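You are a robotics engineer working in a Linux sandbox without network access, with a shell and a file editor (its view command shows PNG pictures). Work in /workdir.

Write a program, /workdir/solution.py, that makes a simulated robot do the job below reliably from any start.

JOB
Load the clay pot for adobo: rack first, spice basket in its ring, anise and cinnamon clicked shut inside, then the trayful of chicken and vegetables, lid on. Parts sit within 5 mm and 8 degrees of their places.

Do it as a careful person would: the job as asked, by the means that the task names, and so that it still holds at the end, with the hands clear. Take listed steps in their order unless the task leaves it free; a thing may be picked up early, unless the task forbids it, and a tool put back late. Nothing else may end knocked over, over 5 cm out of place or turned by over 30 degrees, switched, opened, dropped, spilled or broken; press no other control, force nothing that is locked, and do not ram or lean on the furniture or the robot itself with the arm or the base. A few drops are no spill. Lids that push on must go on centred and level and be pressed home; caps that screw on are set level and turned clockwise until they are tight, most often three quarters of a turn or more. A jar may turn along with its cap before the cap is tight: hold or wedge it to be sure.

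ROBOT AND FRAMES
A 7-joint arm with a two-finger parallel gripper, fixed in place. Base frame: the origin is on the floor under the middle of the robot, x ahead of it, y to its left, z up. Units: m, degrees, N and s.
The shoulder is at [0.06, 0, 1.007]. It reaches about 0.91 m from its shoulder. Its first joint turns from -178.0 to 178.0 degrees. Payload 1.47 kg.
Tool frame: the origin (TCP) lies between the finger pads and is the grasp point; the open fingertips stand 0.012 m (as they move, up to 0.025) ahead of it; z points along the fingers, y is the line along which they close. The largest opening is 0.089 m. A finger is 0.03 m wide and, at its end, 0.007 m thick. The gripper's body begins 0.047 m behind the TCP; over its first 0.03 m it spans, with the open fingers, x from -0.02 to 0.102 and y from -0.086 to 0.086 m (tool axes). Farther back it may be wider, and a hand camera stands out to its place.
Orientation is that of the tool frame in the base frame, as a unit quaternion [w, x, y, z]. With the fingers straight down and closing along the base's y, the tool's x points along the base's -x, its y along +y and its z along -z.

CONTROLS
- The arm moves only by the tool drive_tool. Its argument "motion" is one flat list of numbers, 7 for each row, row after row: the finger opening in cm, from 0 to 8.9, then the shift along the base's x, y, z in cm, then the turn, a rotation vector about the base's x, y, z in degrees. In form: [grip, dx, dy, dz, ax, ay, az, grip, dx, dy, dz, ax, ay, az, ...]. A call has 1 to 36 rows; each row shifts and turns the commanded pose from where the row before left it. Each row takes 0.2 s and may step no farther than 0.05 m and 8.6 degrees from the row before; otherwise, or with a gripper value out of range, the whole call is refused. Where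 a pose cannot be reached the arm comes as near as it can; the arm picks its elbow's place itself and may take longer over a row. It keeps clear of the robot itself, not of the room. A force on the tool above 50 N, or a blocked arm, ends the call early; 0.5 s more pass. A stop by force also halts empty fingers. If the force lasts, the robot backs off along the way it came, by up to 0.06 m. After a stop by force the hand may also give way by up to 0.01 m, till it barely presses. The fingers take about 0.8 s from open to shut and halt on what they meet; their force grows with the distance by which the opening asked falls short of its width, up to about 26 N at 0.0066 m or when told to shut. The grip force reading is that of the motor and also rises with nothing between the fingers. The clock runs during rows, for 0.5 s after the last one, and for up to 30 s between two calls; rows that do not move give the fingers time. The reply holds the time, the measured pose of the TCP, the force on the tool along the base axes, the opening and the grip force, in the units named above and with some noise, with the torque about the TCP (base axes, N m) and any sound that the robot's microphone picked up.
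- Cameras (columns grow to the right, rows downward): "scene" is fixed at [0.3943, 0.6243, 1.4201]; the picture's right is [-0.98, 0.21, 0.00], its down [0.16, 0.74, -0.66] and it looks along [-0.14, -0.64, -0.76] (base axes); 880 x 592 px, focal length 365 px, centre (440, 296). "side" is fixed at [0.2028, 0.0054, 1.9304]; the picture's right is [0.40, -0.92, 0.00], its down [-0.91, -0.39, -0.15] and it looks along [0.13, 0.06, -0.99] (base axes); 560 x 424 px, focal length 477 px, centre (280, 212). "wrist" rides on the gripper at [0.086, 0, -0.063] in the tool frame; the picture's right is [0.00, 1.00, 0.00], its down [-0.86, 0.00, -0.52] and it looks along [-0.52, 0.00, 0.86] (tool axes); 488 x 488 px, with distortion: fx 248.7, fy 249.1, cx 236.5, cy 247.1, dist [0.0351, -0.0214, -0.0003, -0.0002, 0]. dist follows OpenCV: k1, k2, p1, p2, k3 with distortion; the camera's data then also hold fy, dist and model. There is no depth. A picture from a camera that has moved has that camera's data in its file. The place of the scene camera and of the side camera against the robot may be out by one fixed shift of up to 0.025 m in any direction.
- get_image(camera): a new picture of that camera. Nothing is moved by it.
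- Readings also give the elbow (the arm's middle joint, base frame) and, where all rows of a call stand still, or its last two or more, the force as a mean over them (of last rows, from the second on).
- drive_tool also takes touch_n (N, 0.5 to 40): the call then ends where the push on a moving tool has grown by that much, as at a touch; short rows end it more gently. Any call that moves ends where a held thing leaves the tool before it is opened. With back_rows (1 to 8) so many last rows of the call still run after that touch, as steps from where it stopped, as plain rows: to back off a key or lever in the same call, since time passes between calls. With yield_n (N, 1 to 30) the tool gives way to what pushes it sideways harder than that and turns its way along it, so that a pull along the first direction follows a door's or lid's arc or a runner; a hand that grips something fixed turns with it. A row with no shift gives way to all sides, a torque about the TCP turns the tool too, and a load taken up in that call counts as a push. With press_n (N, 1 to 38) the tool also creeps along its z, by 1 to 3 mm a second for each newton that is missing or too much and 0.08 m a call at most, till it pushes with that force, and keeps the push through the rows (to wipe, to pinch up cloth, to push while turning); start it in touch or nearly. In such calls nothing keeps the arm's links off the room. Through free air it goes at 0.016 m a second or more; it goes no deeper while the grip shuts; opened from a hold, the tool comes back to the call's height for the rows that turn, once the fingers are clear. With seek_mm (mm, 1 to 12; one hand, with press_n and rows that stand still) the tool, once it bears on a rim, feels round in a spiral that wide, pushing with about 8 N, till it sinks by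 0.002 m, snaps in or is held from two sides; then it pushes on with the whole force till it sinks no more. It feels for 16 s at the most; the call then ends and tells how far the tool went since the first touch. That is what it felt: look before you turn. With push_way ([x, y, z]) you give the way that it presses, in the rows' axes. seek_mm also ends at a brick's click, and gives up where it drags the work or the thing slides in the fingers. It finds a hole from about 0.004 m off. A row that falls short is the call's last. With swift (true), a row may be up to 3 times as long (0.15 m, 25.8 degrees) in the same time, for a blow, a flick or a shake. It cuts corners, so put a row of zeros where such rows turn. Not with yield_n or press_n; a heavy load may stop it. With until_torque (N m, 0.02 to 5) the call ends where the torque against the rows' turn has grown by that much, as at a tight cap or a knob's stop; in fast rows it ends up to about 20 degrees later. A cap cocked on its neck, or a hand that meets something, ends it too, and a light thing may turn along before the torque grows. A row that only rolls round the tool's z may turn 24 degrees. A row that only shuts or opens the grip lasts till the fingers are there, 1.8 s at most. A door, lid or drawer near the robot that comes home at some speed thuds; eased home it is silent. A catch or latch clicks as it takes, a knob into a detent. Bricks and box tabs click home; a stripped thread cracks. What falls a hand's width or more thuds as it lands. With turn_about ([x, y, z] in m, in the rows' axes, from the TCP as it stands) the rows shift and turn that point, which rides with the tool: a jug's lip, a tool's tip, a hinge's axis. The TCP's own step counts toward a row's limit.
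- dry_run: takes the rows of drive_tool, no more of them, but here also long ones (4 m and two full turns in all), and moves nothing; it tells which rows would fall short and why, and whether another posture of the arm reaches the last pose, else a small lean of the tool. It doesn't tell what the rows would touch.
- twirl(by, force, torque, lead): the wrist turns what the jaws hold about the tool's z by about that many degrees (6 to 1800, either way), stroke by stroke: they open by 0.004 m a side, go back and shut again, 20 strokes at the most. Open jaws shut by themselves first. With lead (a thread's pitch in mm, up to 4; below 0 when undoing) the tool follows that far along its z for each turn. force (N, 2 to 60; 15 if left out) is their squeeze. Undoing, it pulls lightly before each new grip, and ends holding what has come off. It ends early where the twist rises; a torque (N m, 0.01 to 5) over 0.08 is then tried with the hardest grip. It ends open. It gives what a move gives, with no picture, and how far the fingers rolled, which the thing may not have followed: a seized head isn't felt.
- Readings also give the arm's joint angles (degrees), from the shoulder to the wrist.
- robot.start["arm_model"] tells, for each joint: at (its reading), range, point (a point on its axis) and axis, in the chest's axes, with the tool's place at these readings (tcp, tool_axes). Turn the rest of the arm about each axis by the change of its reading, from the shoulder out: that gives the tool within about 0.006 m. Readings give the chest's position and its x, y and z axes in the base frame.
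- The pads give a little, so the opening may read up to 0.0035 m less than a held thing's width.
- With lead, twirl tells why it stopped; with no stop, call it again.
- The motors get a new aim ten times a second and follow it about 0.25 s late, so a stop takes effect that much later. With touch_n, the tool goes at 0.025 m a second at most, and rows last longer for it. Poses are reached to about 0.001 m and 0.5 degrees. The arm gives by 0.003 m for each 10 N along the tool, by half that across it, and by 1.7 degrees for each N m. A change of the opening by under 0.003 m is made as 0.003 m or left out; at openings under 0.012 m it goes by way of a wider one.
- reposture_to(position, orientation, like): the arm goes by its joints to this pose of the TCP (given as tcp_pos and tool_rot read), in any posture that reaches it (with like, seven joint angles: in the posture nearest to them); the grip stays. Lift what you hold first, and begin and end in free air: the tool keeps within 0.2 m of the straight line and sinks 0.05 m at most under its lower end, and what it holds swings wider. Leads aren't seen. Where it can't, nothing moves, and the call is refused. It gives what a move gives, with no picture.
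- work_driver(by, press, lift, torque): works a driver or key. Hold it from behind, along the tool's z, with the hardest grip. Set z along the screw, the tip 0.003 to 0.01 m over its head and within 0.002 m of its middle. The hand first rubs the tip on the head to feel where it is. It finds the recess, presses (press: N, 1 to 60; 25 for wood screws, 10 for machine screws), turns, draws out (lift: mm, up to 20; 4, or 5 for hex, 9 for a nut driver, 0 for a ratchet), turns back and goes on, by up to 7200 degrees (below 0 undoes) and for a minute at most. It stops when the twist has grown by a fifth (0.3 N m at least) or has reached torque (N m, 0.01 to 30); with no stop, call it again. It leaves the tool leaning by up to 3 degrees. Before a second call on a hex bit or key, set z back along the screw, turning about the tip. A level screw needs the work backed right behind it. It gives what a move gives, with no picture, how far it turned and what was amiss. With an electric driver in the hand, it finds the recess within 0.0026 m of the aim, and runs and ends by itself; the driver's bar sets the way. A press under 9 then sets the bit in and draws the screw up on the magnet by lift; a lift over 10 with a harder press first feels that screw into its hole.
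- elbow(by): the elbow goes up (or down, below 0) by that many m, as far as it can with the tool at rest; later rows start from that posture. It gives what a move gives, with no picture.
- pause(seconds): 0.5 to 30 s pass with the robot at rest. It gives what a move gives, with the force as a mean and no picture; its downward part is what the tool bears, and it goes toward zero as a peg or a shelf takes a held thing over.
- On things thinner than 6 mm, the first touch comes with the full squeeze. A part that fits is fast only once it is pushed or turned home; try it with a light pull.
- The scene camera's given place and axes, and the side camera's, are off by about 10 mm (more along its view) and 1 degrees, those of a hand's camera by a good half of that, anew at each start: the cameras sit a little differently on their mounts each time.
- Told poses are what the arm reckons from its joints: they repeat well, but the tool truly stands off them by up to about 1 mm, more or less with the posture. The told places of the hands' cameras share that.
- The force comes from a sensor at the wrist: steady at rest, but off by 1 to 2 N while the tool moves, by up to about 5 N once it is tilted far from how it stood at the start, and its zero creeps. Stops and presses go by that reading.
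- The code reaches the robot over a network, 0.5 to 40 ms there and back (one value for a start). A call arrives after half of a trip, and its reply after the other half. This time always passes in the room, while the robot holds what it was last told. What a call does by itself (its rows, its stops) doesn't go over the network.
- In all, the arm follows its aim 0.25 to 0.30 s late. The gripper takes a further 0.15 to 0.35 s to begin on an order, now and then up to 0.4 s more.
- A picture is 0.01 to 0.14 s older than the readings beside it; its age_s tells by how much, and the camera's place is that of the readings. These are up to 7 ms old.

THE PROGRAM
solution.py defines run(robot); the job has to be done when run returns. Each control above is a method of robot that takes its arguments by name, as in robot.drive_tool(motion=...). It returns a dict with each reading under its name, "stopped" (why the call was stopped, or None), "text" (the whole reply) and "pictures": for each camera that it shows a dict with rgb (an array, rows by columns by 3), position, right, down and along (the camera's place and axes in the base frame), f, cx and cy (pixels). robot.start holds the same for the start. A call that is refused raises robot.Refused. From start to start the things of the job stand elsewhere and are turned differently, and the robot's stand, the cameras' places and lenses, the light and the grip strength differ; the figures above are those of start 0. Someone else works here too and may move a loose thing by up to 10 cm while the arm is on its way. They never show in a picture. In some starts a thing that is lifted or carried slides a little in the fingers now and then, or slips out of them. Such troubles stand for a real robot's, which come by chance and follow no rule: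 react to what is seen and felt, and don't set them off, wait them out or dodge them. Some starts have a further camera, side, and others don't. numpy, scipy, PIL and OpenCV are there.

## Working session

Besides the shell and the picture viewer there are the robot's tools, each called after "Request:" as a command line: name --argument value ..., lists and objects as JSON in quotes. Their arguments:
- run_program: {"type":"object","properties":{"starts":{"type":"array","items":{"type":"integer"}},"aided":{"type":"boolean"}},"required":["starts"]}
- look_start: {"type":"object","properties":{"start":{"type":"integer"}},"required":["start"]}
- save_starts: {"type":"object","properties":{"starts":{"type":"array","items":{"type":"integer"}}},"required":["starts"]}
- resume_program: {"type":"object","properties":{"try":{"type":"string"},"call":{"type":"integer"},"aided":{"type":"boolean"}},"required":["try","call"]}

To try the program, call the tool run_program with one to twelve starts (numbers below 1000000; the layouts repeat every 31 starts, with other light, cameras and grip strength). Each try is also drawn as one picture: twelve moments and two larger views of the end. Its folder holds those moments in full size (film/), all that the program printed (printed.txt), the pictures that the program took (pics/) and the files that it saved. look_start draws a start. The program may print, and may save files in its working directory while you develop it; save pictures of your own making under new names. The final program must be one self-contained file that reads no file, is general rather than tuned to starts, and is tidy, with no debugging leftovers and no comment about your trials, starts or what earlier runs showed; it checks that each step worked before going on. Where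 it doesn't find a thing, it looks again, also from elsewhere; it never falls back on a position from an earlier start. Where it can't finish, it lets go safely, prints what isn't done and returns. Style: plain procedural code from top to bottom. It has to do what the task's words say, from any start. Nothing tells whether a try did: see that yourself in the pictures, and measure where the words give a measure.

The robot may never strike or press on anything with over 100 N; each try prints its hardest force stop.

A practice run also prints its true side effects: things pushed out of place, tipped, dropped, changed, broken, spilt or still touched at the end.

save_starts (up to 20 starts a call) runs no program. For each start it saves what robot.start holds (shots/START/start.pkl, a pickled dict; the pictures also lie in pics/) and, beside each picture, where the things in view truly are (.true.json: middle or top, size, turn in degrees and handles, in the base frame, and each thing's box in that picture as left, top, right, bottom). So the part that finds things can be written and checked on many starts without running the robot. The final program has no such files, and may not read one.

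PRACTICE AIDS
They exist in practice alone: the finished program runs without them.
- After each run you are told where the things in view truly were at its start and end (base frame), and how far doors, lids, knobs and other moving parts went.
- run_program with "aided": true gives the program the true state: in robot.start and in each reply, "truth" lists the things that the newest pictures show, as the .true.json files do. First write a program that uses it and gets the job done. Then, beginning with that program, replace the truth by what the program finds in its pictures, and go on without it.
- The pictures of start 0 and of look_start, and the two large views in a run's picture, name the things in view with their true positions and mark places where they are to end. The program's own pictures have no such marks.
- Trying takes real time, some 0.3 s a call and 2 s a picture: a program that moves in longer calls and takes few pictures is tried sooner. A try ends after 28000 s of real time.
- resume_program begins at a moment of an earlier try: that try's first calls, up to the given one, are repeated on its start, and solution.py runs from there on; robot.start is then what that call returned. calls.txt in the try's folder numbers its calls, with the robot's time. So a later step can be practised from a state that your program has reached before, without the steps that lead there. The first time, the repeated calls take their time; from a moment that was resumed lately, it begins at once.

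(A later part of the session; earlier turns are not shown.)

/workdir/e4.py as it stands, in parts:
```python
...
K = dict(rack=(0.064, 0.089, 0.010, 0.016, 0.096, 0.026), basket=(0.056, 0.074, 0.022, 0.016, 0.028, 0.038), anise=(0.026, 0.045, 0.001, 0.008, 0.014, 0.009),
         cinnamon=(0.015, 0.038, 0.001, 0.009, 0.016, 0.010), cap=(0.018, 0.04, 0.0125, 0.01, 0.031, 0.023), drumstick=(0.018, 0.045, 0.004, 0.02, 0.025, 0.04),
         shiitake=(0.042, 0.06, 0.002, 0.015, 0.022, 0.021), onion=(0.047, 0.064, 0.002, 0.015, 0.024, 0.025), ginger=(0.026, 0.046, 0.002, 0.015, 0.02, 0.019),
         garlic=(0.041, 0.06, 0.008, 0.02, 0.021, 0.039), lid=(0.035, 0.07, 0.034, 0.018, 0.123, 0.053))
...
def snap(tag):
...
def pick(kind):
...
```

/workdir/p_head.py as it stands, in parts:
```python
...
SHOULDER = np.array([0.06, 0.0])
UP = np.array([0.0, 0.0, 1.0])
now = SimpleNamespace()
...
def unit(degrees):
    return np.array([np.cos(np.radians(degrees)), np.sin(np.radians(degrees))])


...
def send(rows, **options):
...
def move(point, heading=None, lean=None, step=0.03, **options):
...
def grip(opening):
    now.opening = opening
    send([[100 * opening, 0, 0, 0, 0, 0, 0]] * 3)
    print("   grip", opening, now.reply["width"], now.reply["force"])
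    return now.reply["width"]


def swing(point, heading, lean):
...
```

```bash
cd /workdir; cat e4.py; cat vis0.py; cat tl.py; cat mont.py
```

```text
import pickle
N = dict(rack="braising rack", basket="spice basket", anise="large star anise", cinnamon="thick cinnamon quill", cap="spice basket lid",
         drumstick="plump drumstick", shiitake="large shiitake cap", onion="red onion half", ginger="ginger chunk", garlic="small garlic head", lid="clay pot lid", pot="clay pot")
# width, open, tip height over foot, bite, radius, height
K = dict(rack=(0.064, 0.089, 0.010, 0.016, 0.096, 0.026), basket=(0.056, 0.074, 0.022, 0.016, 0.028, 0.038), anise=(0.026, 0.045, 0.001, 0.008, 0.014, 0.009),
         cinnamon=(0.015, 0.038, 0.001, 0.009, 0.016, 0.010), cap=(0.018, 0.04, 0.0125, 0.01, 0.031, 0.023), drumstick=(0.018, 0.045, 0.004, 0.02, 0.025, 0.04),
         shiitake=(0.042, 0.06, 0.002, 0.015, 0.022, 0.021), onion=(0.047, 0.064, 0.002, 0.015, 0.024, 0.025), ginger=(0.026, 0.046, 0.002, 0.015, 0.02, 0.019),
         garlic=(0.041, 0.06, 0.008, 0.02, 0.021, 0.039), lid=(0.035, 0.07, 0.034, 0.018, 0.123, 0.053))
AXIS = dict(drumstick=35, ginger=150, cinnamon=-90)
LOG = []
def snap(tag):
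    r = now.robot.get_image(camera="wrist")
    p = dict(r["pictures"]["wrist"]); p["rgb"] = cv2.imencode(".png", p["rgb"])[1]
    LOG.append(dict(tag=tag, pic=p, truth=r["truth"], tcp=tcp(), axes=tool_axes(), width=now.reply["width"]))
    T = [t for t in r["truth"] if t["centre"][2] < 1.3]
    for t in T:
        olds = [o for o in now.known if o["name"] == t["name"]]
        twins = [u for u in T if u["name"] == t["name"]]
        if not olds: now.known.append(dict(t)); continue
        if len(twins) == 2 and len(olds) == 2: old = olds[[u is t for u in twins].index(True)]
        elif len(twins) == 2: now.known = [o for o in now.known if o["name"] != t["name"]] + [dict(u) for u in twins]; continue
        else: old = min(olds, key=lambda o: min(np.linalg.norm(np.subtract(o["centre"], t["centre"])), np.linalg.norm(tcp() - t["centre"]) - 0.03 if o is now.busy else 9))
        d = np.subtract(t["centre"], old["centre"])
        if np.linalg.norm(d) > 0.004 and old is not now.busy: print("MOVED", tag, t["name"], old["centre"], old["yaw"], "->", t["centre"], t["yaw"], t["tilt"], "t", now.reply["t"])
        old.update(t)
    return r["truth"]
def thing(kind, near=None):
    a = [t for t in now.known if t["name"] == N[kind]]
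    if near is None: return max(a, key=lambda t: np.linalg.norm(np.array(t["centre"][:2]) - now.pot))
    return min(a, key=lambda t: np.linalg.norm(np.array(t["centre"]) - near))
def posts(skip):
    out = []
    for t in now.known:
        k = [k for k in K if N[k] == t["name"]]
        if k and t is not skip and k[0] not in ("rack",): out.append((*t["centre"][:2], K[k[0]][4], t["foot_top_z"][1] - (0.025 if k[0] == "lid" else 0)))
    return out
def best(options):
    for cost, point, heading, lean in sorted(options, key=lambda o: o[0]):
        if all(posture(point + r * UP, heading, lean) is not None for r in (0, 0.1)): return cost, point, heading, lean
    raise RuntimeError("no plan")
def penalty(c):
    return 3000 * max(0, 0.015 - c[0]) + 5000 * max(0, 0.004 - c[1]) + 2000 * max(0, 0.006 - c[2])
def pick(kind):
    width, wide, tip, bite, radius, height = K[kind]
    t = thing(kind)
    for attempt in range(6):
        c = np.array(t["centre"]); foot = t["foot_top_z"][0] if kind != "drumstick" else t["centre"][2] - 0.018
        point = np.r_[c[:2], foot + tip]
        axis = t["yaw"] + AXIS.get(kind, 0)
        if kind == "drumstick": point[:2] -= 0.03 * unit(axis)
        opts = []
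        for h in (np.r_[axis + np.arange(-24, 25, 8), axis + 180 + np.arange(-24, 25, 8)] if kind in AXIS else bearing(c) + np.arange(-150, 151, 10)):
            for lean in range(0, 52, 3):
                p = tcp_for(point, h, lean, width, bite)
                if np.linalg.norm((p - 0.247 * hand_axes(h, lean)[:, 2])[:2] - SHOULDER) > 0.73: continue
                cl = clearances(p, h, lean, wide, posts(t))
                off = abs(wrap(2 * (h - axis)) / 2) if kind in AXIS else 0
                opts.append((lean + 0.02 * abs(wrap(h - bearing(c))) + penalty(cl) + 0.04 * off ** 2, p, h, lean))
        cost, p, h, lean = best(opts)
        print("PICK", kind, t["centre"], t["yaw"], t["tilt"], "cost %.1f" % cost, round(h), lean, np.round(clearances(p, h, lean, wide, posts(t)), 3))
        if np.linalg.norm(tcp()[:2] - p[:2]) > 0.15 or abs(wrap(attitude()[0] - h)) > 60:
            move(np.r_[tcp()[:2], 0.90]); move(in_lane(tcp(), 0.18)); grip(wide); swing(in_lane(p, 0.18), h, lean)
            snap("lane " + kind)
        else:
            grip(wide)
        move(p + 0.10 * UP, h, lean); snap("over " + kind)
        if np.linalg.norm(np.array(t["centre"]) - c) > 0.004: continue
        move(p + 0.04 * UP); snap("near " + kind)
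        if np.linalg.norm(np.array(t["centre"]) - c) > 0.004: move(p + 0.10 * UP); continue
        move(p, touch_n=4); snap("at " + kind)
        now.busy = t
        w = grip(0); snap("shut " + kind); rel(t)
        ok = move(p + 0.03 * UP); snap("lift " + kind); rel(t)
        if ok: ok = move(np.r_[p[:2], 0.89]); snap("high " + kind); rel(t)
        if ok and now.reply["width"] > 0.005: return t
        print("LOST at pick", kind, now.reply["text"].split("\n")[0], t)
        grip(wide); move(p + 0.10 * UP); snap("lost " + kind); print(t)
    raise RuntimeError("cannot pick")
def rel(t):
    print("      in hand", np.round(1000 * (np.array(t["centre"]) - tcp()) @ tool_axes()), t["tilt"], round(wrap(t["yaw"] - attitude()[0])))
def put(kind, t, xy, foot, axis=None, radius=0.0):
    lean = attitude()[1]; wide = K[kind][0] + 0.01
    def offset(h): return hand_axes(h, lean) @ tool_axes().T @ (np.array(t["centre"]) - tcp())
    opts = []
    half = K[kind][5] / 2
    for h in ([attitude()[0] + axis - (t["yaw"] + AXIS[kind])] if axis is not None else bearing(xy) + np.arange(-160, 161, 10)):
        for drop in (np.arange(0, 0.04, 0.004) if radius else [0]):
            p = np.r_[xy, foot + half + drop] - offset(h)
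            cl = clearances(p, h, lean, wide, posts(t))
            opts.append((0.02 * abs(wrap(h - attitude()[0])) + penalty(cl) + 1000 * drop, p, h, lean))
    cost, p, h, lean = best(opts)
    print("PUT", kind, "cost %.1f" % cost, round(h), round(lean), np.round(p, 3), np.round(clearances(p, h, lean, wide, posts(t)), 3))
    ok = move(in_lane(tcp(), 0.15)); snap("carry " + kind); rel(t)
    if ok: ok = move(np.r_[p[:2], 0.89], h, lean); snap("above " + kind); rel(t)
    if ok and np.linalg.norm(xy - np.array(t["centre"][:2])) > 0.03: ok = False
    if ok:
        p[:2] += xy - np.array(t["centre"][:2])
        ok = move(p + 0.018 * UP); snap("close " + kind); rel(t)
    if not ok or now.reply["width"] < 0.005:
        print("LOST in carry", kind, t); grip(0.06); move(np.r_[tcp()[:2], 0.92]); snap("lost " + kind); print(t); return False
    p[:2] = tcp()[:2] + xy - np.array(t["centre"][:2])
    move(p - (0.005 if kind in ("rack", "basket", "cap", "lid") else 0) * UP, touch_n=4, step=0.003)
    if kind == "cap":
        send([[0, 0, 0, 0, 0, 0, 0]] * 5, press_n=18, push_way=[0, 0, -1]); print(now.reply["text"].replace("\n", " | "))
    snap("set " + kind); rel(t)
    grip(min(0.089, now.reply["width"] + (0.008 if radius or kind in ("anise", "cinnamon") else 0.016)))
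    move(np.r_[tcp()[:2], 0.89]); snap("done " + kind); print("DONE", t, "aim", np.round(xy, 3))
    now.busy = None
    return True
def run(robot):
    now.robot, now.reply, now.opening, now.table, now.busy = robot, robot.start, 0.089, 0.74, None
    now.known = [dict(t) for t in robot.start["truth"] if t["centre"][2] < 1.3]
    try:
        for az in (55, 15, -25):
            swing(np.r_[SHOULDER + 0.46 * unit(az), 1.13], az, 31); snap("survey")
        card = [t for t in now.known if t["name"] == "leaflet"][0]
        now.facing = card["yaw"] + 90; now.card = np.array(card["centre"][:2]) - 0.096 * unit(now.facing)
        pot = [t for t in now.known if t["name"] == "clay pot"][0]; now.pot = np.array(pot["centre"][:2])
        for turn, lean, back, z in ((0, 15, 0.04, 0.96), (-100, 10, 0.03, 0.93), (100, 10, 0.03, 0.93), (150, 0, 0.01, 0.93), (40, 30, 0.0, 0.98)):
            h = bearing(now.pot) + turn
            swing(np.r_[now.pot - back * unit(h), z], h, lean); snap("calib")
        right = pot["yaw"]
        def place(x, y): return now.pot + x * unit(right) + y * unit(right + 90)
        plan = [("rack", (0, 0), 0.748, None), ("basket", (0, 0), 0.755, None), ("anise", (0, 0), 0.795, None), ("cinnamon", (0, 0), 0.785, None), ("cap", (0, 0), 0.786, None),
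                ("drumstick", (-0.01, 0.061), 0.756, right + 180), ("drumstick", (-0.01, -0.061), 0.756, right), ("shiitake", (0.056, 0.042), 0.756, None), ("shiitake", (0.06, -0.04), 0.756, None),
                ("onion", (-0.066, -0.018), 0.756, None), ("ginger", (-0.068, 0.021), 0.756, None), ("garlic", (0.07, 0), 0.756, None), ("lid", (0, 0), 0.813, None)]
        for kind, (x, y), foot, axis in plan:
            for attempt in range(3):
                t = pick(kind)
                now.pot = np.array(pot["centre"][:2])
                xy = place(x, y)
                if kind in ("basket",): xy = np.array(thing("rack")["centre"][:2])
                if kind in ("anise", "cinnamon", "cap"): xy = np.array(thing("basket")["centre"][:2])
                if put(kind, t, xy, foot, axis, np.hypot(x, y)): break
    finally:
        pickle.dump(LOG, open("log.pkl", "wb"))
        print("." * 3000)
import json,numpy as np,cv2,glob
from scipy.optimize import least_squares
def spin(v): return cv2.Rodrigues(np.radians(np.asarray(v,float)))[0]
def load(path):
    c=json.load(open(path+'.json')); c['rgb']=cv2.imread(path+'.png')[:,:,::-1].copy(); return c
def pose(c,fix):
    A=np.array([c['right'],c['down'],c['along']]).T
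    return np.array(c['position'])+A@fix[:3], A@spin(fix[3:])
def project(c,P,fix):
    p,A=pose(c,fix); Q=(P-p)@A
    n=Q[...,:2]/Q[...,2:]; r2=(n*n).sum(-1,keepdims=True)
    return n*(1+c['dist'][0]*r2+c['dist'][1]*r2*r2)*[c['f'],c['fy']]+[c['cx'],c['cy']]
def rays(c,uv,fix):
    K=np.array([[c['f'],0,c['cx']],[0,c['fy'],c['cy']],[0,0,1.]])
    n=cv2.undistortPoints(np.array(uv,float).reshape(-1,1,2),K,np.array(c['dist'],float)).reshape(-1,2)
    p,A=pose(c,fix)
    return p,np.c_[n,np.ones(len(n))]@A.T
def onz(c,uv,z,fix):
    p,d=rays(c,uv,fix); return p+d*((z-p[2])/d[:,2])[:,None]
def top(c,ctr,z,half,px,fix):
    g=np.arange(-half,half,px); P=np.dstack([*np.meshgrid(ctr[0]+g,ctr[1]+g),np.full((len(g),len(g)),z)])
    uv=project(c,P,fix).astype('f'); return cv2.remap(c['rgb'],uv,None,cv2.INTER_CUBIC)
def dots(c):
    g=cv2.GaussianBlur(c['rgb'].astype('f').mean(2),(0,0),0.8)
    bg=cv2.morphologyEx(g,cv2.MORPH_CLOSE,cv2.getStructuringElement(cv2.MORPH_ELLIPSE,(23,23)))
    m=(g<0.7*bg).astype('u1'); n,lab,st,ce=cv2.connectedComponentsWithStats(m)
    ok=(st[:,4]>8)&(st[:,4]<350)&(st[:,4]>0.6*st[:,2]*st[:,3])&(st[:,2]<1.8*st[:,3])&(st[:,3]<1.8*st[:,2])
    return ce[ok]
import pickle,json,glob,numpy as np
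def truth(i):
    out=[];seen=set()
    for f in sorted(glob.glob(f'shots/{i}/pics/*.true.json')):
        for t in json.load(open(f))['things']:
            k=(t['name'],tuple(t['centre']))
            if k not in seen: seen.add(k); out.append(t)
    return out
import sys,glob,cv2,numpy as np
def mont(files,out,cols=3,scale=1.3,gain=1.0):
    ims=[]
    for f in files:
        im=cv2.imread(f); im=cv2.resize(im,None,fx=scale,fy=scale,interpolation=cv2.INTER_CUBIC if scale>1 else cv2.INTER_AREA)
        im=np.clip(im*gain,0,255).astype(np.uint8)
        cv2.putText(im,f.split('/')[-1][:12],(5,15),0,0.5,(0,255,0),1); ims.append(im)
    h=max(i.shape[0] for i in ims); w=max(i.shape[1] for i in ims)
    ims=[cv2.copyMakeBorder(i,0,h-i.shape[0],0,w-i.shape[1],0) for i in ims]
    while len(ims)%cols: ims.append(np.zeros_like(ims[0]))
    cv2.imwrite(out,np.vstack([np.hstack(ims[j:j+cols]) for j in range(0,len(ims),cols)]))
if __name__=='__main__':
    d=sys.argv[1]; cols=int(sys.argv[2]); sc=float(sys.argv[3])
    fs=[f for n in sys.argv[4:] for f in sorted(glob.glob(f'{d}/pics/{int(n):03d}_*.png'))] or sorted(glob.glob(f'{d}/pics/*_wrist.png'))
    mont(fs,'v/m.png',cols,sc)
```

```bash
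cd /workdir; ls runs; ls runs/009_start1; grep -n -i -A22 "PICK anise" runs/009_start1/printed.txt | cut -c1-220 | head -70
```

```text
003_start5
004_start0
005_start0
006_start0
007_start0
008_start0
009_start1
009_start16
009_start20
009_start5
calls.txt
film
film.png
log.pkl
pics
printed.txt
solution.py
71:PICK anise [0.602, 0.499, 0.748] -82.0 0 cost 6.0 43 6 [0.064 0.34  0.013]
72-   move [0.4024 0.0067 0.9   ] 41 0 off [-0.3  0.  -0.5] F [-0.39, -0.1, 0.16] w 0.072 [ 18. -21. -16. 149.  -7.  51. -34.] 97.1 
73-   move [0.4021 0.0067 0.92  ] 41 0 off [0.6 0.5 0.7] F [-0.33, -0.21, 0.44] w 0.072 [ 18. -23. -16. 146.  -7.  55. -34.] 98.2 
74-   grip 0.045 0.0446 [-0.3, -0.3, 0.2]
75-   swing [0.451  0.4983 0.92  ] 43 6 [50. 29.  2. 87. -2. 58. 11.] None
76-   move [0.451  0.4983 0.92  ] 43 6 off [-0.8  1.5  0. ] F [-0.33, -0.19, 0.08] w 0.0446 [51. 30.  2. 85. -2. 59. 11.] 104.4 
77-   move [0.6012 0.4983 0.8712] 43 6 off [-0.4  0.1  0.4] F [-0.12, -0.22, 0.26] w 0.0446 [42. 61.  2. 41. -1. 72.  1.] 106.6 
78-   move [0.6012 0.4983 0.8112] 43 6 off [0.4 0.7 0.4] F [0.06, -0.01, -0.11] w 0.0446 [42. 63.  2. 47. -2. 64.  1.] 108.1 
79-   move [0.6012 0.4983 0.7712] 42 6 off [0.2 0.6 4.8] F [-1.46, -1.65, 4.51] w 0.0446 [42. 66.  2. 48. -2. 60.  1.] 110.6 stopped in row 4: the force on the tool changed by as much as was asked; the commanded pos
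80-   grip 0 0.0 [-0.3, -0.1, 1.5]
81-      in hand [ 3. 12. 29.] 2 -139
82-   move [0.6012 0.4983 0.8012] 43 7 off [ 0.6 -0.  -0.8] F [-0.48, -0.2, 0.44] w 0.0 [42. 63.  2. 48. -2. 62.  1.] 114.2 
83-      in hand [ 0. 11. 53.] 0 -138
84-   move [0.6012 0.4983 0.89  ] 43 7 off [0.1 0.3 0.7] F [-0.24, -0.48, 0.62] w 0.0 [42. 61.  2. 38. -2. 75.  1.] 115.7 
85-      in hand [-10.  12. 142.] 0 -138
86:LOST at pick anise t: 115.7 {'name': 'large star anise', 'centre': [0.614, 0.494, 0.748], 'size': [0.028, 0.028, 0.009], 'yaw': -95.0, 'tilt': 0, 'foot_top_z': [0.744, 0.753]}
87-   grip 0.045 0.0443 [-0.2, -0.2, -0.1]
88-   move [0.6012 0.4983 0.8712] 43 7 off [-0.5 -0.3 -0.2] F [-0.08, -0.07, -0.25] w 0.0443 [42. 60.  2. 42. -2. 71.  1.] 118.5 
89-{'name': 'large star anise', 'centre': [0.614, 0.494, 0.748], 'size': [0.028, 0.028, 0.009], 'yaw': -95.0, 'tilt': 0, 'foot_top_z': [0.744, 0.753]}
90:PICK anise [0.614, 0.494, 0.748] -95.0 0 cost 9.4 62 9 [0.073 0.329 0.007]
91-   grip 0.045 0.0443 [-0.2, -0.2, 0.2]
92-   move [0.6134 0.4928 0.8718] 62 9 off [ 0.6  0.3 -0. ] F [-0.2, -0.07, 0.11] w 0.0443 [ 38.  60.   6.  44.  -3.  68. -20.] 121.5 
93-   move [0.6134 0.4928 0.8118] 62 9 off [-0.5 -0.3 -0.4] F [0.01, 0.05, -0.1] w 0.0443 [ 38.  62.   6.  50.  -3.  60. -20.] 122.9 
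94-   move [0.6134 0.4928 0.7718] 62 9 off [ 0.4 -0.3  0.2] F [-0.42, -0.15, 0.14] w 0.0443 [ 38.  65.   7.  51.  -3.  56. -20.] 125.4 
95-   grip 0 0.0216 [-0.5, -0.1, 0.3]
96-      in hand [-2. -0. 23.] 1 -156
97-   move [0.6134 0.4928 0.8018] 62 9 off [-0.1 -0.4  0.2] F [-0.4, -0.12, 0.47] w 0.0216 [ 38.  62.   6.  51.  -3.  59. -20.] 128.2 
98-      in hand [-3. -1. 24.] 1 -156
99-   move [0.6134 0.4928 0.89  ] 62 9 off [-0.6  0.1 -0.2] F [-0.37, -0.11, 0.34] w 0.0216 [ 38.  59.   7.  42.  -3.  70. -20.] 129.8 
100-      in hand [-3. -0. 24.] 1 -156
101-PUT anise cost 2.8 61 9 [0.402 0.006 0.823] [0.136 0.073 0.005]
102-   move [0.451  0.4929 0.89  ] 62 9 off [-0.  -0.2 -0.5] F [-0.62, -0.13, -0.01] w 0.0216 [44. 29.  9. 94. -4. 49. -8.] 131.9 
103-      in hand [-3. -1. 23.] 1 -156
104-   move [0.4018 0.0059 0.89  ] 61 9 off [-0.3  0.7 -0.5] F [-0.54, -0.37, 0.02] w 0.0216 [ 14. -22. -18. 153.   2.  44. -65.] 136.3 
105-      in hand [-2. -0. 23.] 1 -156
106-   move [0.4018 0.0049 0.8413] 62 9 off [ 0.3  0.  -0.3] F [0.13, -0.03, -0.14] w 0.0216 [ 16. -15. -20. 157.   5.  34. -69.] 137.6 
107-      in hand [-2.  0. 23.] 1 -156
108-   move [0.4011 0.0059 0.8233] 62 9 off [-0.3  0.1 -0.1] F [-0.35, -0.04, 0.03] w 0.0216 [ 17. -12. -20. 158.   8.  30. -71.] 139.8 
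109-      in hand [-3. -0. 23.] 1 -156
110-   grip 0.0296 0.0295 [-0.5, -0.1, 0.1]
111-   move [0.4009 0.0059 0.89  ] 62 9 off [0.5 0.  0.3] F [-0.46, -0.16, 0.46] w 0.0295 [ 14. -23. -18. 154.   2.  44. -65.] 142.8 
112-DONE {'name': 'large star anise', 'centre': [0.401, 0.007, 0.763], 'size': [0.028, 0.028, 0.009], 'yaw': -98.0, 'tilt': 0, 'foot_top_z': [0.759, 0.768]} aim [0.402 0.007]
```

```bash
cd /workdir; grep -n -i -A24 "PICK anise" runs/009_start20/printed.txt | cut -c1-220 | head -40; echo; grep -n -i -A24 "PICK anise" runs/009_start5/printed.txt | cut -c1-220 | head -30
```

```text
71:PICK anise [0.647, 0.505, 0.748] -79.0 0 cost 15.0 41 15 [0.079 0.261 0.013]
72-   move [0.4551 0.0792 0.9   ] 61 3 off [0.4 0.3 0.7] F [-0.07, 0.42, -0.13] w 0.0712 [ 21.  -9. -11. 139.   1.  48. -52.] 97.6 
73-   move [0.4555 0.0795 0.92  ] 61 3 off [-0.5  0.  -0.9] F [0.06, 0.36, -0.1] w 0.0712 [ 21. -11. -10. 137.   0.  52. -51.] 98.7 
74-   grip 0.045 0.0452 [0.2, 0.3, -0.5]
75-   swing [0.501  0.5038 0.92  ] 41 15 [49. 31.  0. 88. -3. 47. 11.] None
76-   move [0.501  0.5038 0.92  ] 41 15 off [-0.5  0.6  0.5] F [0.25, 0.3, -0.27] w 0.0452 [49. 31.  0. 87. -3. 47. 10.] 105.1 
77-   move [0.6457 0.5038 0.8728] 41 15 off [-0.4  0.5 -0.1] F [0.58, 0.41, -0.01] w 0.0452 [40. 62.  1. 41. -1. 62.  0.] 107.3 
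78-   move [0.6457 0.5038 0.8128] 41 15 off [ 0.1 -0.4 -0.2] F [0.38, 0.38, -0.28] w 0.0452 [40. 65.  1. 46. -1. 54.  0.] 108.6 
79-   move [0.6457 0.5038 0.7728] 41 15 off [ 0.   0.1 -0.1] F [0.0, 0.12, 0.14] w 0.0452 [40. 69.  1. 46. -1. 50.  1.] 111.2 
80-   grip 0 0.0241 [0.0, 0.4, 0.0]
81-      in hand [-5.  1. 24.] 0 -119
82-   move [0.6457 0.5038 0.8028] 41 15 off [-0.1  0.2  0.4] F [-0.03, 0.48, -0.23] w 0.0241 [40. 66.  1. 46. -1. 53.  1.] 114.3 
83-      in hand [-5.  2. 24.] 0 -119
84-   move [0.6457 0.5038 0.89  ] 41 15 off [-0.3 -0.3  0.4] F [-0.13, 0.34, -0.03] w 0.0241 [40. 62.  1. 39. -1. 64.  0.] 115.9 
85-      in hand [-5.  2. 24.] 0 -119
86-PUT anise cost 3.2 41 15 [0.454 0.079 0.824] [0.134 0.071 0.004]
87-   move [0.501  0.5035 0.89  ] 41 15 off [-0.1  0.3 -0.8] F [-0.34, 0.51, -0.28] w 0.0241 [48. 33.  1. 90. -4. 43. 11.] 117.9 
88-      in hand [-5.  1. 24.] 1 -119
89-   move [0.4544 0.0795 0.89  ] 41 15 off [-0.2 -0.1  0.4] F [-0.03, 0.12, -0.2] w 0.0241 [ 22. -15. -14. 150.   9.  32. -40.] 121.9 
90-      in hand [-5.  2. 24.] 0 -119
91-   move [0.4554 0.0795 0.8419] 41 15 off [ 0.3 -0.4  0.5] F [0.38, 0.47, -0.39] w 0.0241 [ 25.  -7. -15. 152.  16.  22. -46.] 123.2 
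92-      in hand [-7.  2. 25.] 0 -119
93-   move [0.4557 0.0801 0.8239] 41 15 off [-0.4 -0.5  0.3] F [-0.04, 0.49, -0.12] w 0.0241 [ 26.  -4. -16. 153.  21.  19. -50.] 125.6 
94-      in hand [-6.  2. 25.] 0 -119
95-   grip 0.032100000000000004 0.0328 [-0.1, 0.6, 0.0]

71:PICK anise [0.201, 0.721, 0.748] -41.0 0 cost 6.0 79 6 [0.056 0.302 0.013]
72-   move [0.3917 0.2706 0.9   ] 99 0 off [-0.3  0.1  0.2] F [-0.1, -0.18, -0.09] w 0.0714 [ 56.  -3. -16. 132.  -1.  51. -59.] 94.7 
73-   move [0.3914 0.2707 0.92  ] 99 0 off [-0.4  0.2  0.1] F [-0.15, -0.42, -0.01] w 0.0714 [ 56.  -5. -16. 130.  -2.  54. -59.] 95.8 
74-   grip 0.045 0.0452 [0.1, -0.2, -0.3]
75-   swing [0.0948 0.614  0.92  ] 79 6 [86. 26.  2. 92. -2. 56.  9.] None
76-   move [0.0948 0.614  0.92  ] 79 6 off [-0.8  0.4  0. ] F [-0.09, 0.04, -0.22] w 0.0452 [86. 26.  2. 92. -2. 56.  9.] 102.2 
77-   move [0.2008 0.72   0.8712] 79 6 off [-0.2  0.   0.6] F [0.27, 0.18, 0.07] w 0.0452 [78. 62.  1. 40. -1. 73.  1.] 104.3 
78-   move [0.2008 0.72   0.8112] 79 6 off [ 0.1 -0.5 -0.5] F [-0.02, 0.23, -0.42] w 0.0452 [78. 63.  1. 47. -2. 64.  1.] 105.9 
79-   move [0.2008 0.72   0.7712] 79 6 off [0.7 0.8 5.5] F [-0.35, -1.34, 4.75] w 0.0452 [78. 66.  2. 48. -2. 61.  1.] 108.4 stopped in row 4: the force on the tool changed by as much as was asked; the commanded pos
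80-   grip 0 0.0215 [-0.2, -0.2, 0.0]
81-      in hand [-1. -1. 28.] 1 -119
82-   move [0.2008 0.72   0.8012] 79 6 off [-0.   0.3 -0.1] F [-0.11, -0.28, 0.0] w 0.0211 [78. 64.  2. 48. -2. 63.  1.] 111.4 
83-      in hand [-1. -0. 28.] 1 -117
84-   move [0.2008 0.72   0.89  ] 79 6 off [ 0.4 -0.1 -0.3] F [-0.15, -0.32, 0.14] w 0.0211 [78. 61.  2. 37. -2. 76.  1.] 113.0 
85-      in hand [-1. -1. 28.] 1 -117
86-PUT anise cost 0.0 79 6 [0.392 0.269 0.827] [0.124 0.074 0.009]
87-   move [0.0951 0.6138 0.89  ] 79 6 off [-0.2  0.  -0.7] F [-0.2, -0.27, -0.21] w 0.0207 [84. 28.  4. 94. -4. 52. 11.] 115.1 
88-      in hand [-1. -0. 28.] 1 -117
89-   move [0.3923 0.2689 0.89  ] 79 6 off [-0.4 -0.7  0. ] F [-0.06, -0.33, -0.11] w 0.0207 [ 52.  -5. -14. 137.   4.  43. -44.] 119.3 
90-      in hand [-1. -0. 28.] 1 -116
91-   move [0.3923 0.2699 0.8452] 79 6 off [ 0.2 -1.  -0.3] F [0.1, 0.24, -0.43] w 0.0207 [ 52.   0. -14. 140.   7.  35. -47.] 120.7 
92-      in hand [-1.  0. 28.] 1 -116
93-   move [0.3915 0.2689 0.8272] 79 6 off [ 0.1  1.  -0.1] F [0.04, 0.06, -0.07] w 0.0207 [ 52.   3. -14. 141.   9.  32. -48.] 122.9 
94-      in hand [-1. -0. 28.] 1 -116
95-   grip 0.0287 0.0289 [0.0, 0.0, 0.1]
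```

```bash
cd /workdir; cat > lg.py <<'EOF'
import pickle,cv2,numpy as np,sys
def load(d):
    L=pickle.load(open(d+'/log.pkl','rb'))
    for e in L:
        e['pic']['rgb']=cv2.imdecode(e['pic']['rgb'],1)
    return L
def sheet(ims,out='v/m.png',cols=3,scale=1.0,names=None):
    o=[]
    for i,im in enumerate(ims):
        im=np.clip(im,0,255).astype('u1')
        if im.ndim==2: im=np.dstack([im]*3)
        im=cv2.resize(im[:,:,::-1].copy(),None,fx=scale,fy=scale,interpolation=cv2.INTER_CUBIC if scale>1 else cv2.INTER_AREA)
        if names: cv2.putText(im,str(names[i]),(5,15),0,0.5,(0,255,0),1)
        o.append(im)
    h=max(i.shape[0] for i in o); w=max(i.shape[1] for i in o)
    o=[cv2.copyMakeBorder(i,0,h-i.shape[0],0,w-i.shape[1],0) for i in o]
    while len(o)%cols: o.append(np.zeros_like(o[0]))
    cv2.imwrite(out,np.vstack([np.hstack(o[j:j+cols]) for j in range(0,len(o),cols)]))
if __name__=='__main__':
    L=load(sys.argv[1]); cols=int(sys.argv[2]); sc=float(sys.argv[3])
    E=[(i,e) for i,e in enumerate(L) if any(e['tag'].startswith(t) or e['tag'].endswith(t) or str(i)==t for t in sys.argv[4:])]
    sheet([e['pic']['rgb'] for i,e in E],cols=cols,scale=sc,names=['%d %s'%(i,e['tag']) for i,e in E])
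EOF
python3 lg.py runs/009_start1 3 1.0 "near anise" "at anise" "shut anise"
```

```text
(no output)
```

View /workdir/v/m.png

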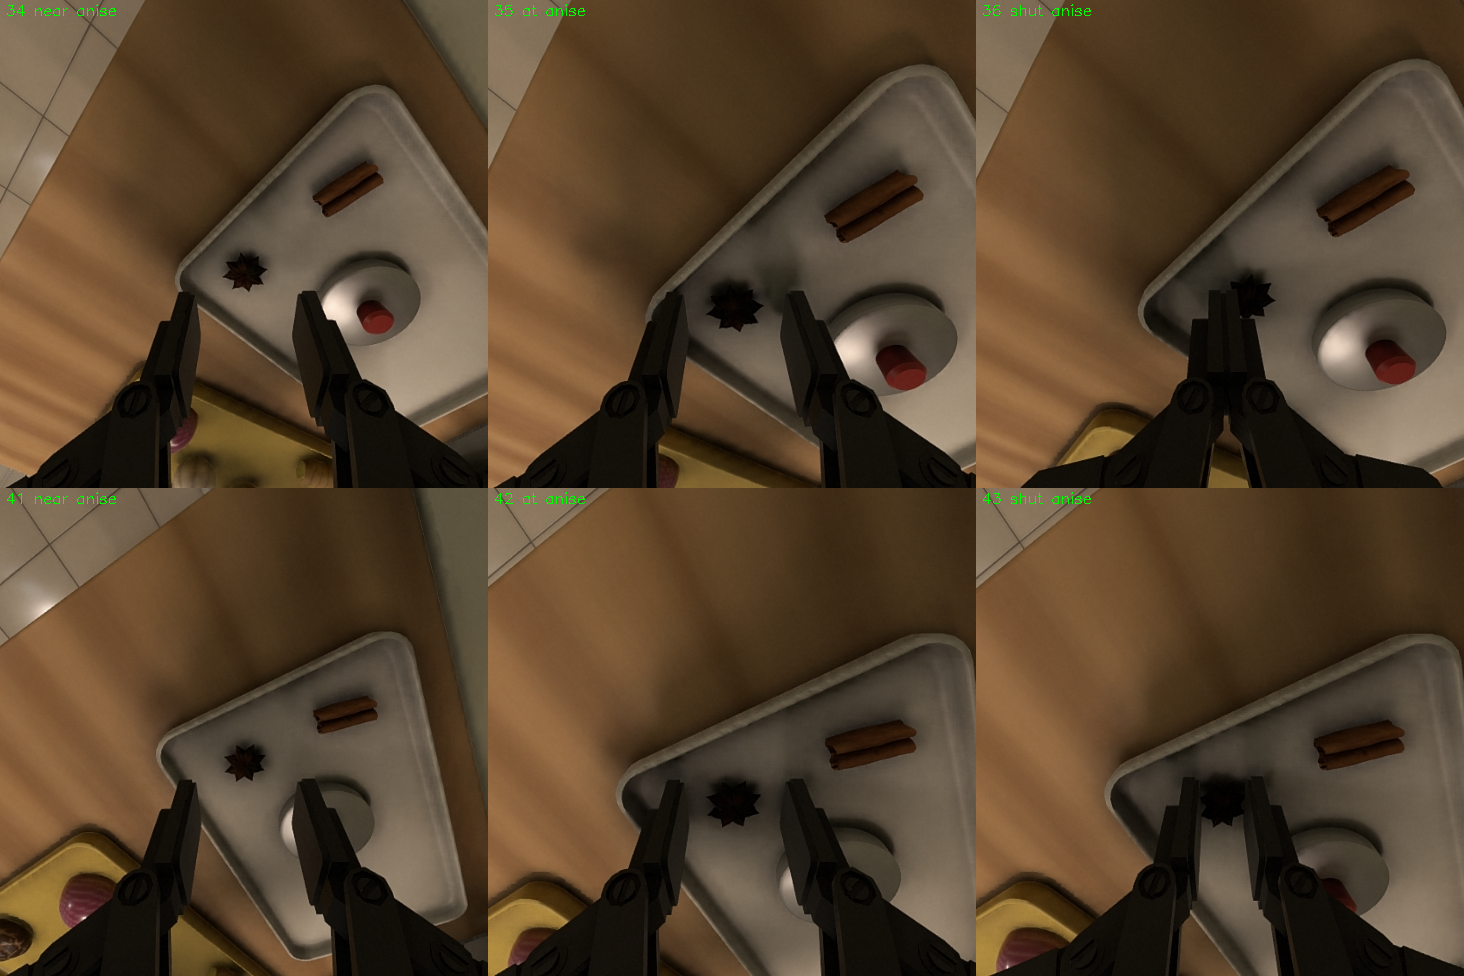

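```bash
cd /workdir; head -c 1500 runs/009_start1/calls.txt; for s in 1 5 20; do echo start $s; grep -E "PICK|grip 0 " runs/009_start$s/printed.txt | cut -c1-60 | paste - - | cut -c1-130; done
```

```text
1 3.5 s reposture_to
2 4.6 s drive_tool
3 4.6 s get_image
4 6.8 s reposture_to
5 8.7 s drive_tool
6 8.7 s get_image
7 11.0 s reposture_to
8 12.8 s drive_tool
9 12.8 s get_image
10 14.2 s reposture_to
11 15.3 s drive_tool
12 15.3 s get_image
13 18.3 s reposture_to
14 19.4 s drive_tool
15 19.4 s get_image
16 24.7 s reposture_to
17 25.8 s drive_tool
18 25.8 s get_image
19 27.2 s reposture_to
20 28.3 s drive_tool
21 28.3 s get_image
22 30.6 s reposture_to
23 31.8 s drive_tool
24 31.8 s get_image
25 33.6 s drive_tool
26 34.7 s drive_tool
27 35.8 s drive_tool
28 38.7 s reposture_to
29 40.6 s drive_tool
30 40.6 s get_image
31 43.0 s drive_tool
32 43.0 s get_image
33 44.5 s drive_tool
34 44.5 s get_image
35 47.0 s drive_tool
36 47.0 s get_image
37 48.8 s drive_tool
38 48.8 s get_image
39 50.1 s drive_tool
40 50.1 s get_image
41 51.8 s drive_tool
42 51.8 s get_image
43 54.2 s drive_tool
44 54.2 s get_image
45 57.9 s drive_tool
46 57.9 s get_image
47 59.6 s drive_tool
48 59.7 s get_image
49 61.9 s drive_tool
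50 61.9 s get_image
51 63.4 s drive_tool
52 65.1 s drive_tool
53 65.1 s get_image
54 66.6 s drive_tool
55 67.7 s drive_tool
56 69.2 s drive_tool
57 71.2 s reposture_to
58 72.4 s drive_tool
59 72.4 s get_image
60 74.7 s drive_tool
61 74.7 s get_image
62 76.0 s drive_tool
63 76.0 s get_image
64 78.5 s drive_tool
65 78.6 s get_image
66 80.3 s drive_tool
67 80.3 s get_image
68 81.4 s drive_tool
69 81.4 s get_image
70 83.0 s drive_tool
71 83.0 s get_image
72 85.3 s drive_tool
73 85.3 s start 1
PICK rack [0.642, -0.395, 0.753] 90.0 0 cost 0.2 -44 0 [0.01	   grip 0 0.0634 [-0.5, 0.2, 1.5]
PICK basket [0.634, 0.335, 0.763] 88.0 0 cost 0.2 40 0 [0.02	   grip 0 0.0562 [-0.3, 0.0, 0.2]
PICK anise [0.602, 0.499, 0.748] -82.0 0 cost 6.0 43 6 [0.06	   grip 0 0.0 [-0.3, -0.1, 1.5]
PICK anise [0.614, 0.494, 0.748] -95.0 0 cost 9.4 62 9 [0.07	   grip 0 0.0216 [-0.5, -0.1, 0.3]
PICK cinnamon [0.679, 0.495, 0.749] -75.0 90 cost 32.9 23 30	   grip 0 0.0122 [-0.4, -0.4, 2.1]
PICK cap [0.639, 0.426, 0.755] 87.0 0 cost 3.0 36 3 [0.017 0	   grip 0 0.0176 [-0.2, -0.2, 0.5]
PICK drumstick [0.382, 0.316, 0.762] -22.0 86 cost 0.6 13 0 	   grip 0 0.0212 [0.3, -0.1, 0.7]
PICK drumstick [0.386, 0.243, 0.762] -29.0 86 cost 0.6 6 0 [	   grip 0 0.0205 [0.5, 0.1, 0.3]
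PICK shiitake [0.348, 0.444, 0.755] -13.0 0 cost 0.0 57 0 [0	   grip 0 0.0385 [0.0, -0.4, 3.0]
PICK shiitake [0.335, 0.377, 0.755] -83.0 0 cost 0.0 54 0 [0	   grip 0 0.0356 [-0.2, -0.4, 1.8]
PICK onion [0.449, 0.446, 0.756] -53.0 0 cost 0.0 49 0 [0.16	   grip 0 0.0468 [0.0, 0.2, 0.4]
PICK ginger [0.486, 0.295, 0.753] -54.0 90 cost 1.2 96 0 [0.	   grip 0 0.0256 [0.2, 0.3, 0.1]
PICK garlic [0.408, 0.386, 0.763] -83.0 0 cost 0.0 48 0 [0.1	   grip 0 0.0403 [0.3, 0.0, 0.1]
PICK lid [0.403, -0.306, 0.767] 179.0 0 cost 0.0 -42 0 [0.11	   grip 0 0.0356 [-0.2, -0.2, 0.1]
start 5
PICK rack [0.896, 0.098, 0.753] 49.0 0 cost 33.0 7 33 [0.051	   grip 0 0.0636 [0.2, -0.2, 0.3]
PICK basket [0.334, 0.619, 0.763] 129.0 0 cost 0.6 96 0 [0.0	   grip 0 0.055 [-0.2, -0.1, 0.1]
PICK anise [0.201, 0.721, 0.748] -41.0 0 cost 6.0 79 6 [0.05	   grip 0 0.0215 [-0.2, -0.2, 0.0]
PICK cinnamon [0.259, 0.768, 0.749] -29.0 90 cost 30.3 61 30	   grip 0 0.0125 [0.8, 0.4, 1.5]
PICK cap [0.277, 0.69, 0.755] 129.0 0 cost 3.0 73 3 [0.016 0	   grip 0 0.0175 [-0.2, 0.0, 0.0]
PICK drumstick [0.128, 0.498, 0.762] 16.0 86 cost 0.6 51 0 [	   grip 0 0.0207 [0.2, 0.3, 0.3]
PICK drumstick [0.177, 0.444, 0.762] 9.0 86 cost 0.6 44 0 [0	   grip 0 0.0215 [0.2, 0.1, 0.1]
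PICK shiitake [0.021, 0.577, 0.755] 26.0 0 cost 0.0 94 0 [0.	   grip 0 0.0374 [0.0, -0.6, 2.1]
PICK shiitake [0.053, 0.516, 0.755] -44.0 0 cost 0.0 91 0 [0	   grip 0 0.0359 [0.2, -0.7, 2.7]
PICK onion [0.099, 0.642, 0.756] -14.0 0 cost 0.0 87 0 [0.18	   grip 0 0.0468 [0.0, -0.5, -0.1]
PICK ginger [0.222, 0.546, 0.753] -15.0 90 cost 1.2 135 0 [0	   grip 0 0.0257 [0.3, -0.6, -0.3]
PICK garlic [0.104, 0.569, 0.763] -44.0 0 cost 0.0 86 0 [0.1	   grip 0 0.0402 [-0.1, -0.6, 0.0]
PICK lid [0.628, -0.025, 0.767] 130.0 0 cost 0.0 -3 0 [0.142	   grip 0 0.0355 [-1.0, -0.7, 0.4]
start 20
PICK rack [0.692, -0.316, 0.753] 86.0 0 cost 0.4 -47 0 [0.02	   grip 0 0.0636 [0.4, 0.9, 2.0]
PICK basket [0.688, 0.343, 0.763] 91.0 0 cost 16.4 59 3 [0.0	   grip 0 0.0549 [0.2, 0.4, -0.1]
PICK anise [0.647, 0.505, 0.748] -79.0 0 cost 15.0 41 15 [0.	   grip 0 0.0241 [0.0, 0.4, 0.0]
PICK cinnamon [0.721, 0.504, 0.749] -107.0 90 cost 53.0 -1 4	   grip 0 0.0137 [0.2, 0.0, 0.2]
PICK cap [0.686, 0.433, 0.755] 91.0 0 cost 12.0 35 12 [0.032	   grip 0 0.0179 [0.4, 0.3, 0.1]
PICK drumstick [0.43, 0.378, 0.762] -28.0 86 cost 0.8 7 0 [0	   grip 0 0.0224 [0.3, 0.1, 0.3]
PICK drumstick [0.427, 0.305, 0.762] -35.0 86 cost 0.8 0 0 [	   grip 0 0.022 [0.7, 0.2, 0.2]
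PICK shiitake [0.407, 0.509, 0.755] -18.0 0 cost 0.0 56 0 [0	   grip 0 0.04 [0.2, 0.1, 0.2]
PICK shiitake [0.388, 0.443, 0.755] -88.0 0 cost 0.0 53 0 [0	   grip 0 0.0376 [0.2, 0.0, 0.1]
PICK onion [0.508, 0.502, 0.756] -58.0 0 cost 0.0 48 0 [0.17	   grip 0 0.046 [0.0, 0.3, 0.1]
PICK ginger [0.531, 0.348, 0.753] -59.0 90 cost 1.1 91 0 [0.	   grip 0 0.0256 [-0.1, 0.2, 0.2]
PICK garlic [0.461, 0.446, 0.763] -88.0 0 cost 0.0 48 0 [0.1	   grip 0 0.0408 [0.0, 0.3, 0.1]
PICK lid [0.441, -0.246, 0.767] 89.0 0 cost 0.0 -33 0 [0.13 	   grip 0 0.0352 [1.0, 2.3, 0.2]
```

```bash
cd /workdir; python3 - <<'EOF'
import pickle
for s in (0,1,5,20,16):
    d=pickle.load(open(f'shots/{s}/start.pkl','rb'))
    print(s,[k for k in d]); print(d['text'][:600]); 
EOF
grep -n -A16 "PUT shiitake" runs/009_start1/printed.txt | cut -c1-200
```

```text
0 ['stopped', 'text', 't', 'tcp_pos', 'tool_rot', 'force', 'torque', 'width', 'grasp_force', 'joint angles', 'elbow', 'chest position', 'chest axes', 'pictures', 'arm_model']
t: 0.0
tcp_pos: [0.1993, 0.4331, 1.104]
tool_rot: [-0.001, -0.001, 1.0, 0.001]
force: [0.0, 0.0, 0.0]
torque: [0.0, 0.0, 0.0]
width: 0.0889
grasp_force: 0.1
joint angles: [70.6, -4.2, 1.4, 99.2, 0.2, 85.0, -108.0]
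elbow: [0.069, 0.0291, 1.3031]
chest position: [0.0001, 0.0, 1.007]
chest axes: [[1.0, 0.0004, 0.0], [-0.0004, 1.0, 0.0], [0.0, 0.0, 1.0]]
1 ['stopped', 'text', 't', 'tcp_pos', 'tool_rot', 'force', 'torque', 'width', 'grasp_force', 'joint angles', 'elbow', 'chest position', 'chest axes', 'pictures', 'arm_model']
t: 0.0
tcp_pos: [0.3968, 0.1793, 1.0299]
tool_rot: [0.0, 0.0, 1.0, 0.0]
force: [0.0, 0.0, 0.0]
torque: [0.0, 0.0, 0.0]
width: 0.0889
grasp_force: 0.1
joint angles: [67.1, -23.0, -33.0, 125.2, -12.8, 74.7, -140.4]
elbow: [0.057, -0.0792, 1.294]
chest position: [0.0, 0.0001, 1.007]
chest axes: [[1.0, 0.0004, 0.0], [-0.0004, 1.0, 0.0], [0.0, 0.0, 1.0]]
5 ['stopped', 'text', 't', 'tcp_pos', 'tool_rot', 'force', 'torque', 'width', 'grasp_force', 'joint angles', 'elbow', 'chest position', 'chest axes', 'pictures', 'arm_model']
t: 0.0
tcp_pos: [0.1775, 0.4484, 1.0334]
tool_rot: [0.001, 0.0, 1.0, -0.001]
force: [0.0, 0.0, 0.0]
torque: [0.0, 0.0, 0.0]
width: 0.0889
grasp_force: 0.0
joint angles: [71.8, -3.0, 3.4, 109.3, 0.1, 73.7, -104.8]
elbow: [0.0691, 0.0359, 1.3018]
chest position: [-0.0, 0.0, 1.007]
chest axes: [[1.0, 0.0, 0.0], [0.0, 1.0, 0.0], [0.0, 0.0, 1.0]]
20 ['stopped', 'text', 't', 'tcp_pos', 'tool_rot', 'force', 'torque', 'width', 'grasp_force', 'joint angles', 'elbow', 'chest position', 'chest axes', 'pictures', 'arm_model']
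t: 0.0
tcp_pos: [0.3848, 0.0685, 1.0547]
tool_rot: [-0.001, 0.0, 1.0, -0.002]
force: [0.0, 0.0, 0.0]
torque: [0.0, 0.0, 0.0]
width: 0.0888
grasp_force: 0.0
joint angles: [74.8, -44.9, -43.2, 127.5, -29.0, 89.0, -138.1]
elbow: [0.048, -0.1831, 1.2409]
chest position: [-0.0, 0.0002, 1.007]
chest axes: [[1.0, 0.0004, 0.0], [-0.0004, 1.0, 0.0], [0.0, 0.0, 1.0]]
16 ['stopped', 'text', 't', 'tcp_pos', 'tool_rot', 'force', 'torque', 'width', 'grasp_force', 'joint angles', 'elbow', 'chest position', 'chest axes', 'pictures', 'arm_model']
t: 0.0
tcp_pos: [0.4544, 0.0036, 1.0827]
tool_rot: [0.001, 0.0, 1.0, 0.0]
force: [0.0, 0.0, 0.0]
torque: [0.0, 0.0, 0.0]
width: 0.0888
grasp_force: 0.0
joint angles: [80.7, -40.5, -55.9, 112.5, -32.6, 92.5, -149.3]
elbow: [0.0759, -0.1732, 1.2491]
chest position: [0.0002, -0.0, 1.007]
chest axes: [[1.0, 0.0, 0.0], [0.0, 1.0, 0.0], [0.0, 0.0, 1.0]]
238:PUT shiitake cost 0.9 102 0 [ 0.442 -0.051  0.783] [0.076 0.005 0.018]
239-   move [0.3481 0.4439 0.89  ] 57 0 off [ 0.  -0.1  0. ] F [0.23, -0.02, -0.08] w 0.0385 [ 53.  16.   4. 110.  -1.  54.   1.] 287.8 
240-      in hand [ 0. -0. 16.] 0 -70
241-   move [ 0.4422 -0.0507  0.89  ] 102 0 off [-1.2  0.1 -0.4] F [0.11, -0.33, -0.09] w 0.0385 [  27.  -12.  -34.  141.   -9.   49. -103.] 292.2 
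242-      in hand [ 0.  0. 16.] 0 -70
243-   move [ 0.4432 -0.0514  0.8007] 102 0 off [-0.1 -0.9  0.2] F [0.48, -0.06, -0.24] w 0.0385 [  28.    3.  -36.  146.    4.   32. -113.] 293.7 
244-      in hand [ 1.  0. 15.] 0 -70
245-   move [ 0.4421 -0.052   0.7827] 102 0 off [1.2 0.1 7.4] F [0.3, -0.3, 1.2] w 0.0385 [  28.    5.  -35.  146.    7.   30. -115.] 295.6 stopped in row 7: the force on the tool changed by as much a
246-      in hand [ 1. -0. 15.] 0 -70
247-   grip 0.0465 0.0468 [0.3, 0.0, 0.0]
248-   move [ 0.4433 -0.052   0.89  ] 102 0 off [-0.8  0.6  0.2] F [-0.05, 0.0, 0.41] w 0.0468 [  27.  -12.  -34.  141.   -8.   49. -104.] 298.9 
249-DONE {'name': 'large shiitake cap', 'centre': [0.444, -0.052, 0.766], 'size': [0.043, 0.041, 0.021], 'yaw': 37.0, 'tilt': 0, 'foot_top_z': [0.755, 0.776]} aim [ 0.442 -0.051]
250-PICK shiitake [0.335, 0.377, 0.755] -83.0 0 cost 0.0 54 0 [0.173 0.191 0.017]
251-   move [ 0.4425 -0.0514  0.9   ] 102 0 off [ 0.2 -0.7  0. ] F [-0.1, -0.28, 0.21] w 0.0468 [  26.  -13.  -34.  140.   -9.   51. -103.] 300.4 
252-   move [ 0.4427 -0.0521  0.92  ] 102 0 off [ 0.   0.3 -0.2] F [0.1, -0.09, 0.2] w 0.0468 [  26.  -15.  -32.  138.  -10.   55. -102.] 301.5 
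253-   grip 0.06 0.0601 [0.3, -0.1, 0.0]
254-   swing [0.335 0.377 0.92 ] 54 0 [ 48.   2.   6. 122.  -0.  55.   0.] None
--
265:PUT shiitake cost 0.1 50 0 [ 0.361 -0.054  0.782] [0.152 0.008 0.015]
266-   move [0.3354 0.3763 0.89  ] 53 0 off [-0.1  0.  -0.1] F [-0.02, 0.04, -0.31] w 0.0353 [ 52.   5.   2. 125.  -1.  51.   1.] 318.1 
267-      in hand [-0. -2. 15.] 1 -136
268-   move [ 0.3613 -0.0541  0.89  ] 50 0 off [-0.6  0.3  0.2] F [0.11, -0.33, -0.05] w 0.0353 [ 23. -32. -33. 155. -21.  54. -44.] 322.1 
269-      in hand [ 0. -1. 15.] 1 -136
270-   move [ 0.3613 -0.0544  0.7996] 50 0 off [-0.3  0.3 -0.2] F [0.46, 0.08, -0.41] w 0.0353 [ 26. -15. -40. 161. -19.  31. -47.] 323.8 
271-      in hand [-1. -1. 15.] 1 -136
272-   move [ 0.361  -0.0534  0.7816] 50 0 off [ 0.1 -0.3  0.6] F [-0.01, -0.16, -0.22] w 0.0353 [ 29. -10. -42. 162. -15.  27. -50.] 325.9 
273-MOVED set shiitake plump drumstick [0.341, 0.02, 0.773] -127.0 -> [0.342, 0.024, 0.773] -127.0 86 t 325.9
274-      in hand [-0. -1. 15.] 1 -136
275-   grip 0.0433 0.0436 [0.0, -0.1, 0.1]
276-   move [ 0.3611 -0.0537  0.89  ] 50 0 off [ 0.   0.1 -0.4] F [-0.47, -0.01, 0.26] w 0.0436 [ 24. -32. -34. 155. -21.  54. -43.] 329.2 
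277-MOVED done shiitake plump drumstick [0.342, 0.024, 0.773] -127.0 -> [0.341, 0.028, 0.773] -131.0 86 t 329.2
278-DONE {'name': 'large shiitake cap', 'centre': [0.36, -0.053, 0.766], 'size': [0.043, 0.041, 0.021], 'yaw': -86.0, 'tilt': 0, 'foot_top_z': [0.755, 0.777]} aim [ 0.36  -0.053]
279-PICK onion [0.449, 0.446, 0.756] -53.0 0 cost 0.0 49 0 [0.166 0.265 0.033]
280-   move [ 0.3611 -0.0536  0.9   ] 50 0 off [-0.4  0.1  0.6] F [-0.09, -0.09, 0.02] w 0.0436 [ 24. -33. -33. 154. -21.  56. -43.] 330.7 
281-   move [ 0.3607 -0.0535  0.92  ] 50 0 off [ 0.4 -0.5 -0.7] F [-0.14, 0.07, 0.12] w 0.0436 [ 24. -35. -32. 152. -20.  60. -43.] 331.8 
```

```bash
cd /workdir; grep -h heard runs/009_start*/printed.txt | cut -c1-100 | sort | uniq -c; python3 - <<'EOF'
s=open('e4.py').read()
head=s[:s.index('def run(robot)')]
head=head.replace('''        now.busy = t
        w = grip(0)''','''        now.busy = t
        return t, p
        w = grip(0)''')
head=head.replace('3000 * max(0, 0.015 - c[0])','3000 * max(0, 0.015 - c[0])').replace('anise=(0.026, 0.045,','anise=(0.026, 0.036,')
open('e5h.py','w').write(head)
open('e5.py','w').write('''
def run(robot):
    now.robot, now.reply, now.opening, now.table, now.busy = robot, robot.start, 0.089, 0.74, None
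    now.known = [dict(t) for t in robot.start["truth"] if t["centre"][2] < 1.3]
    for az in (55, 15):
        swing(np.r_[SHOULDER + 0.46 * unit(az), 1.13], az, 31); snap("survey")
    card = [t for t in now.known if t["name"] == "leaflet"][0]
    now.facing = card["yaw"] + 90; now.card = np.array(card["centre"][:2]) - 0.096 * unit(now.facing)
    pot = [t for t in now.known if t["name"] == "clay pot"][0]; now.pot = np.array(pot["centre"][:2])
    for kind, ws in (("anise", np.arange(30, 16, -1)), ("shiitake", np.arange(45, 28, -1)), ("onion", np.arange(50, 39, -1))):
        t, p = pick(kind)
        for w in ws:
            send([[0.1 * w + 0.7, 0, 0, 0, 0, 0, 0]] * 3)
            send([[0.1 * w, 0, 0, 0, 0, 0, 0]] * 5)
            r = now.reply
            print("CURVE", kind, w, r["width"], r["grasp_force"], r["force"], r.get("heard"))
        print("TEXT", now.reply["text"])
        grip(0); print("CURVE", kind, 0, now.reply["width"], now.reply["grasp_force"])
        print("TRUTH", [u for u in snap("x") if u["name"] == t["name"]])
        grip(K[kind][1]); move(p + 0.1 * UP)
    print("." * 2500)
''')
EOF
cat p_head.py e5h.py e5.py > solution.py
```

```text
      3    heard snap
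      1 t: 189.8 | tcp_pos: [0.3937, 0.2723, 0.8241] | tool_rot: [-0.018, 0.821, 0.571, 0.023] | force: [-4.
      1 t: 191.9 | tcp_pos: [0.4575, 0.0802, 0.8232] | tool_rot: [-0.028, 0.957, 0.269, 0.104] | force: [-5.
      1 t: 205.9 | tcp_pos: [0.4027, 0.006, 0.8224] | tool_rot: [-0.007, 0.963, 0.27, 0.03] | force: [-4.2, 
```

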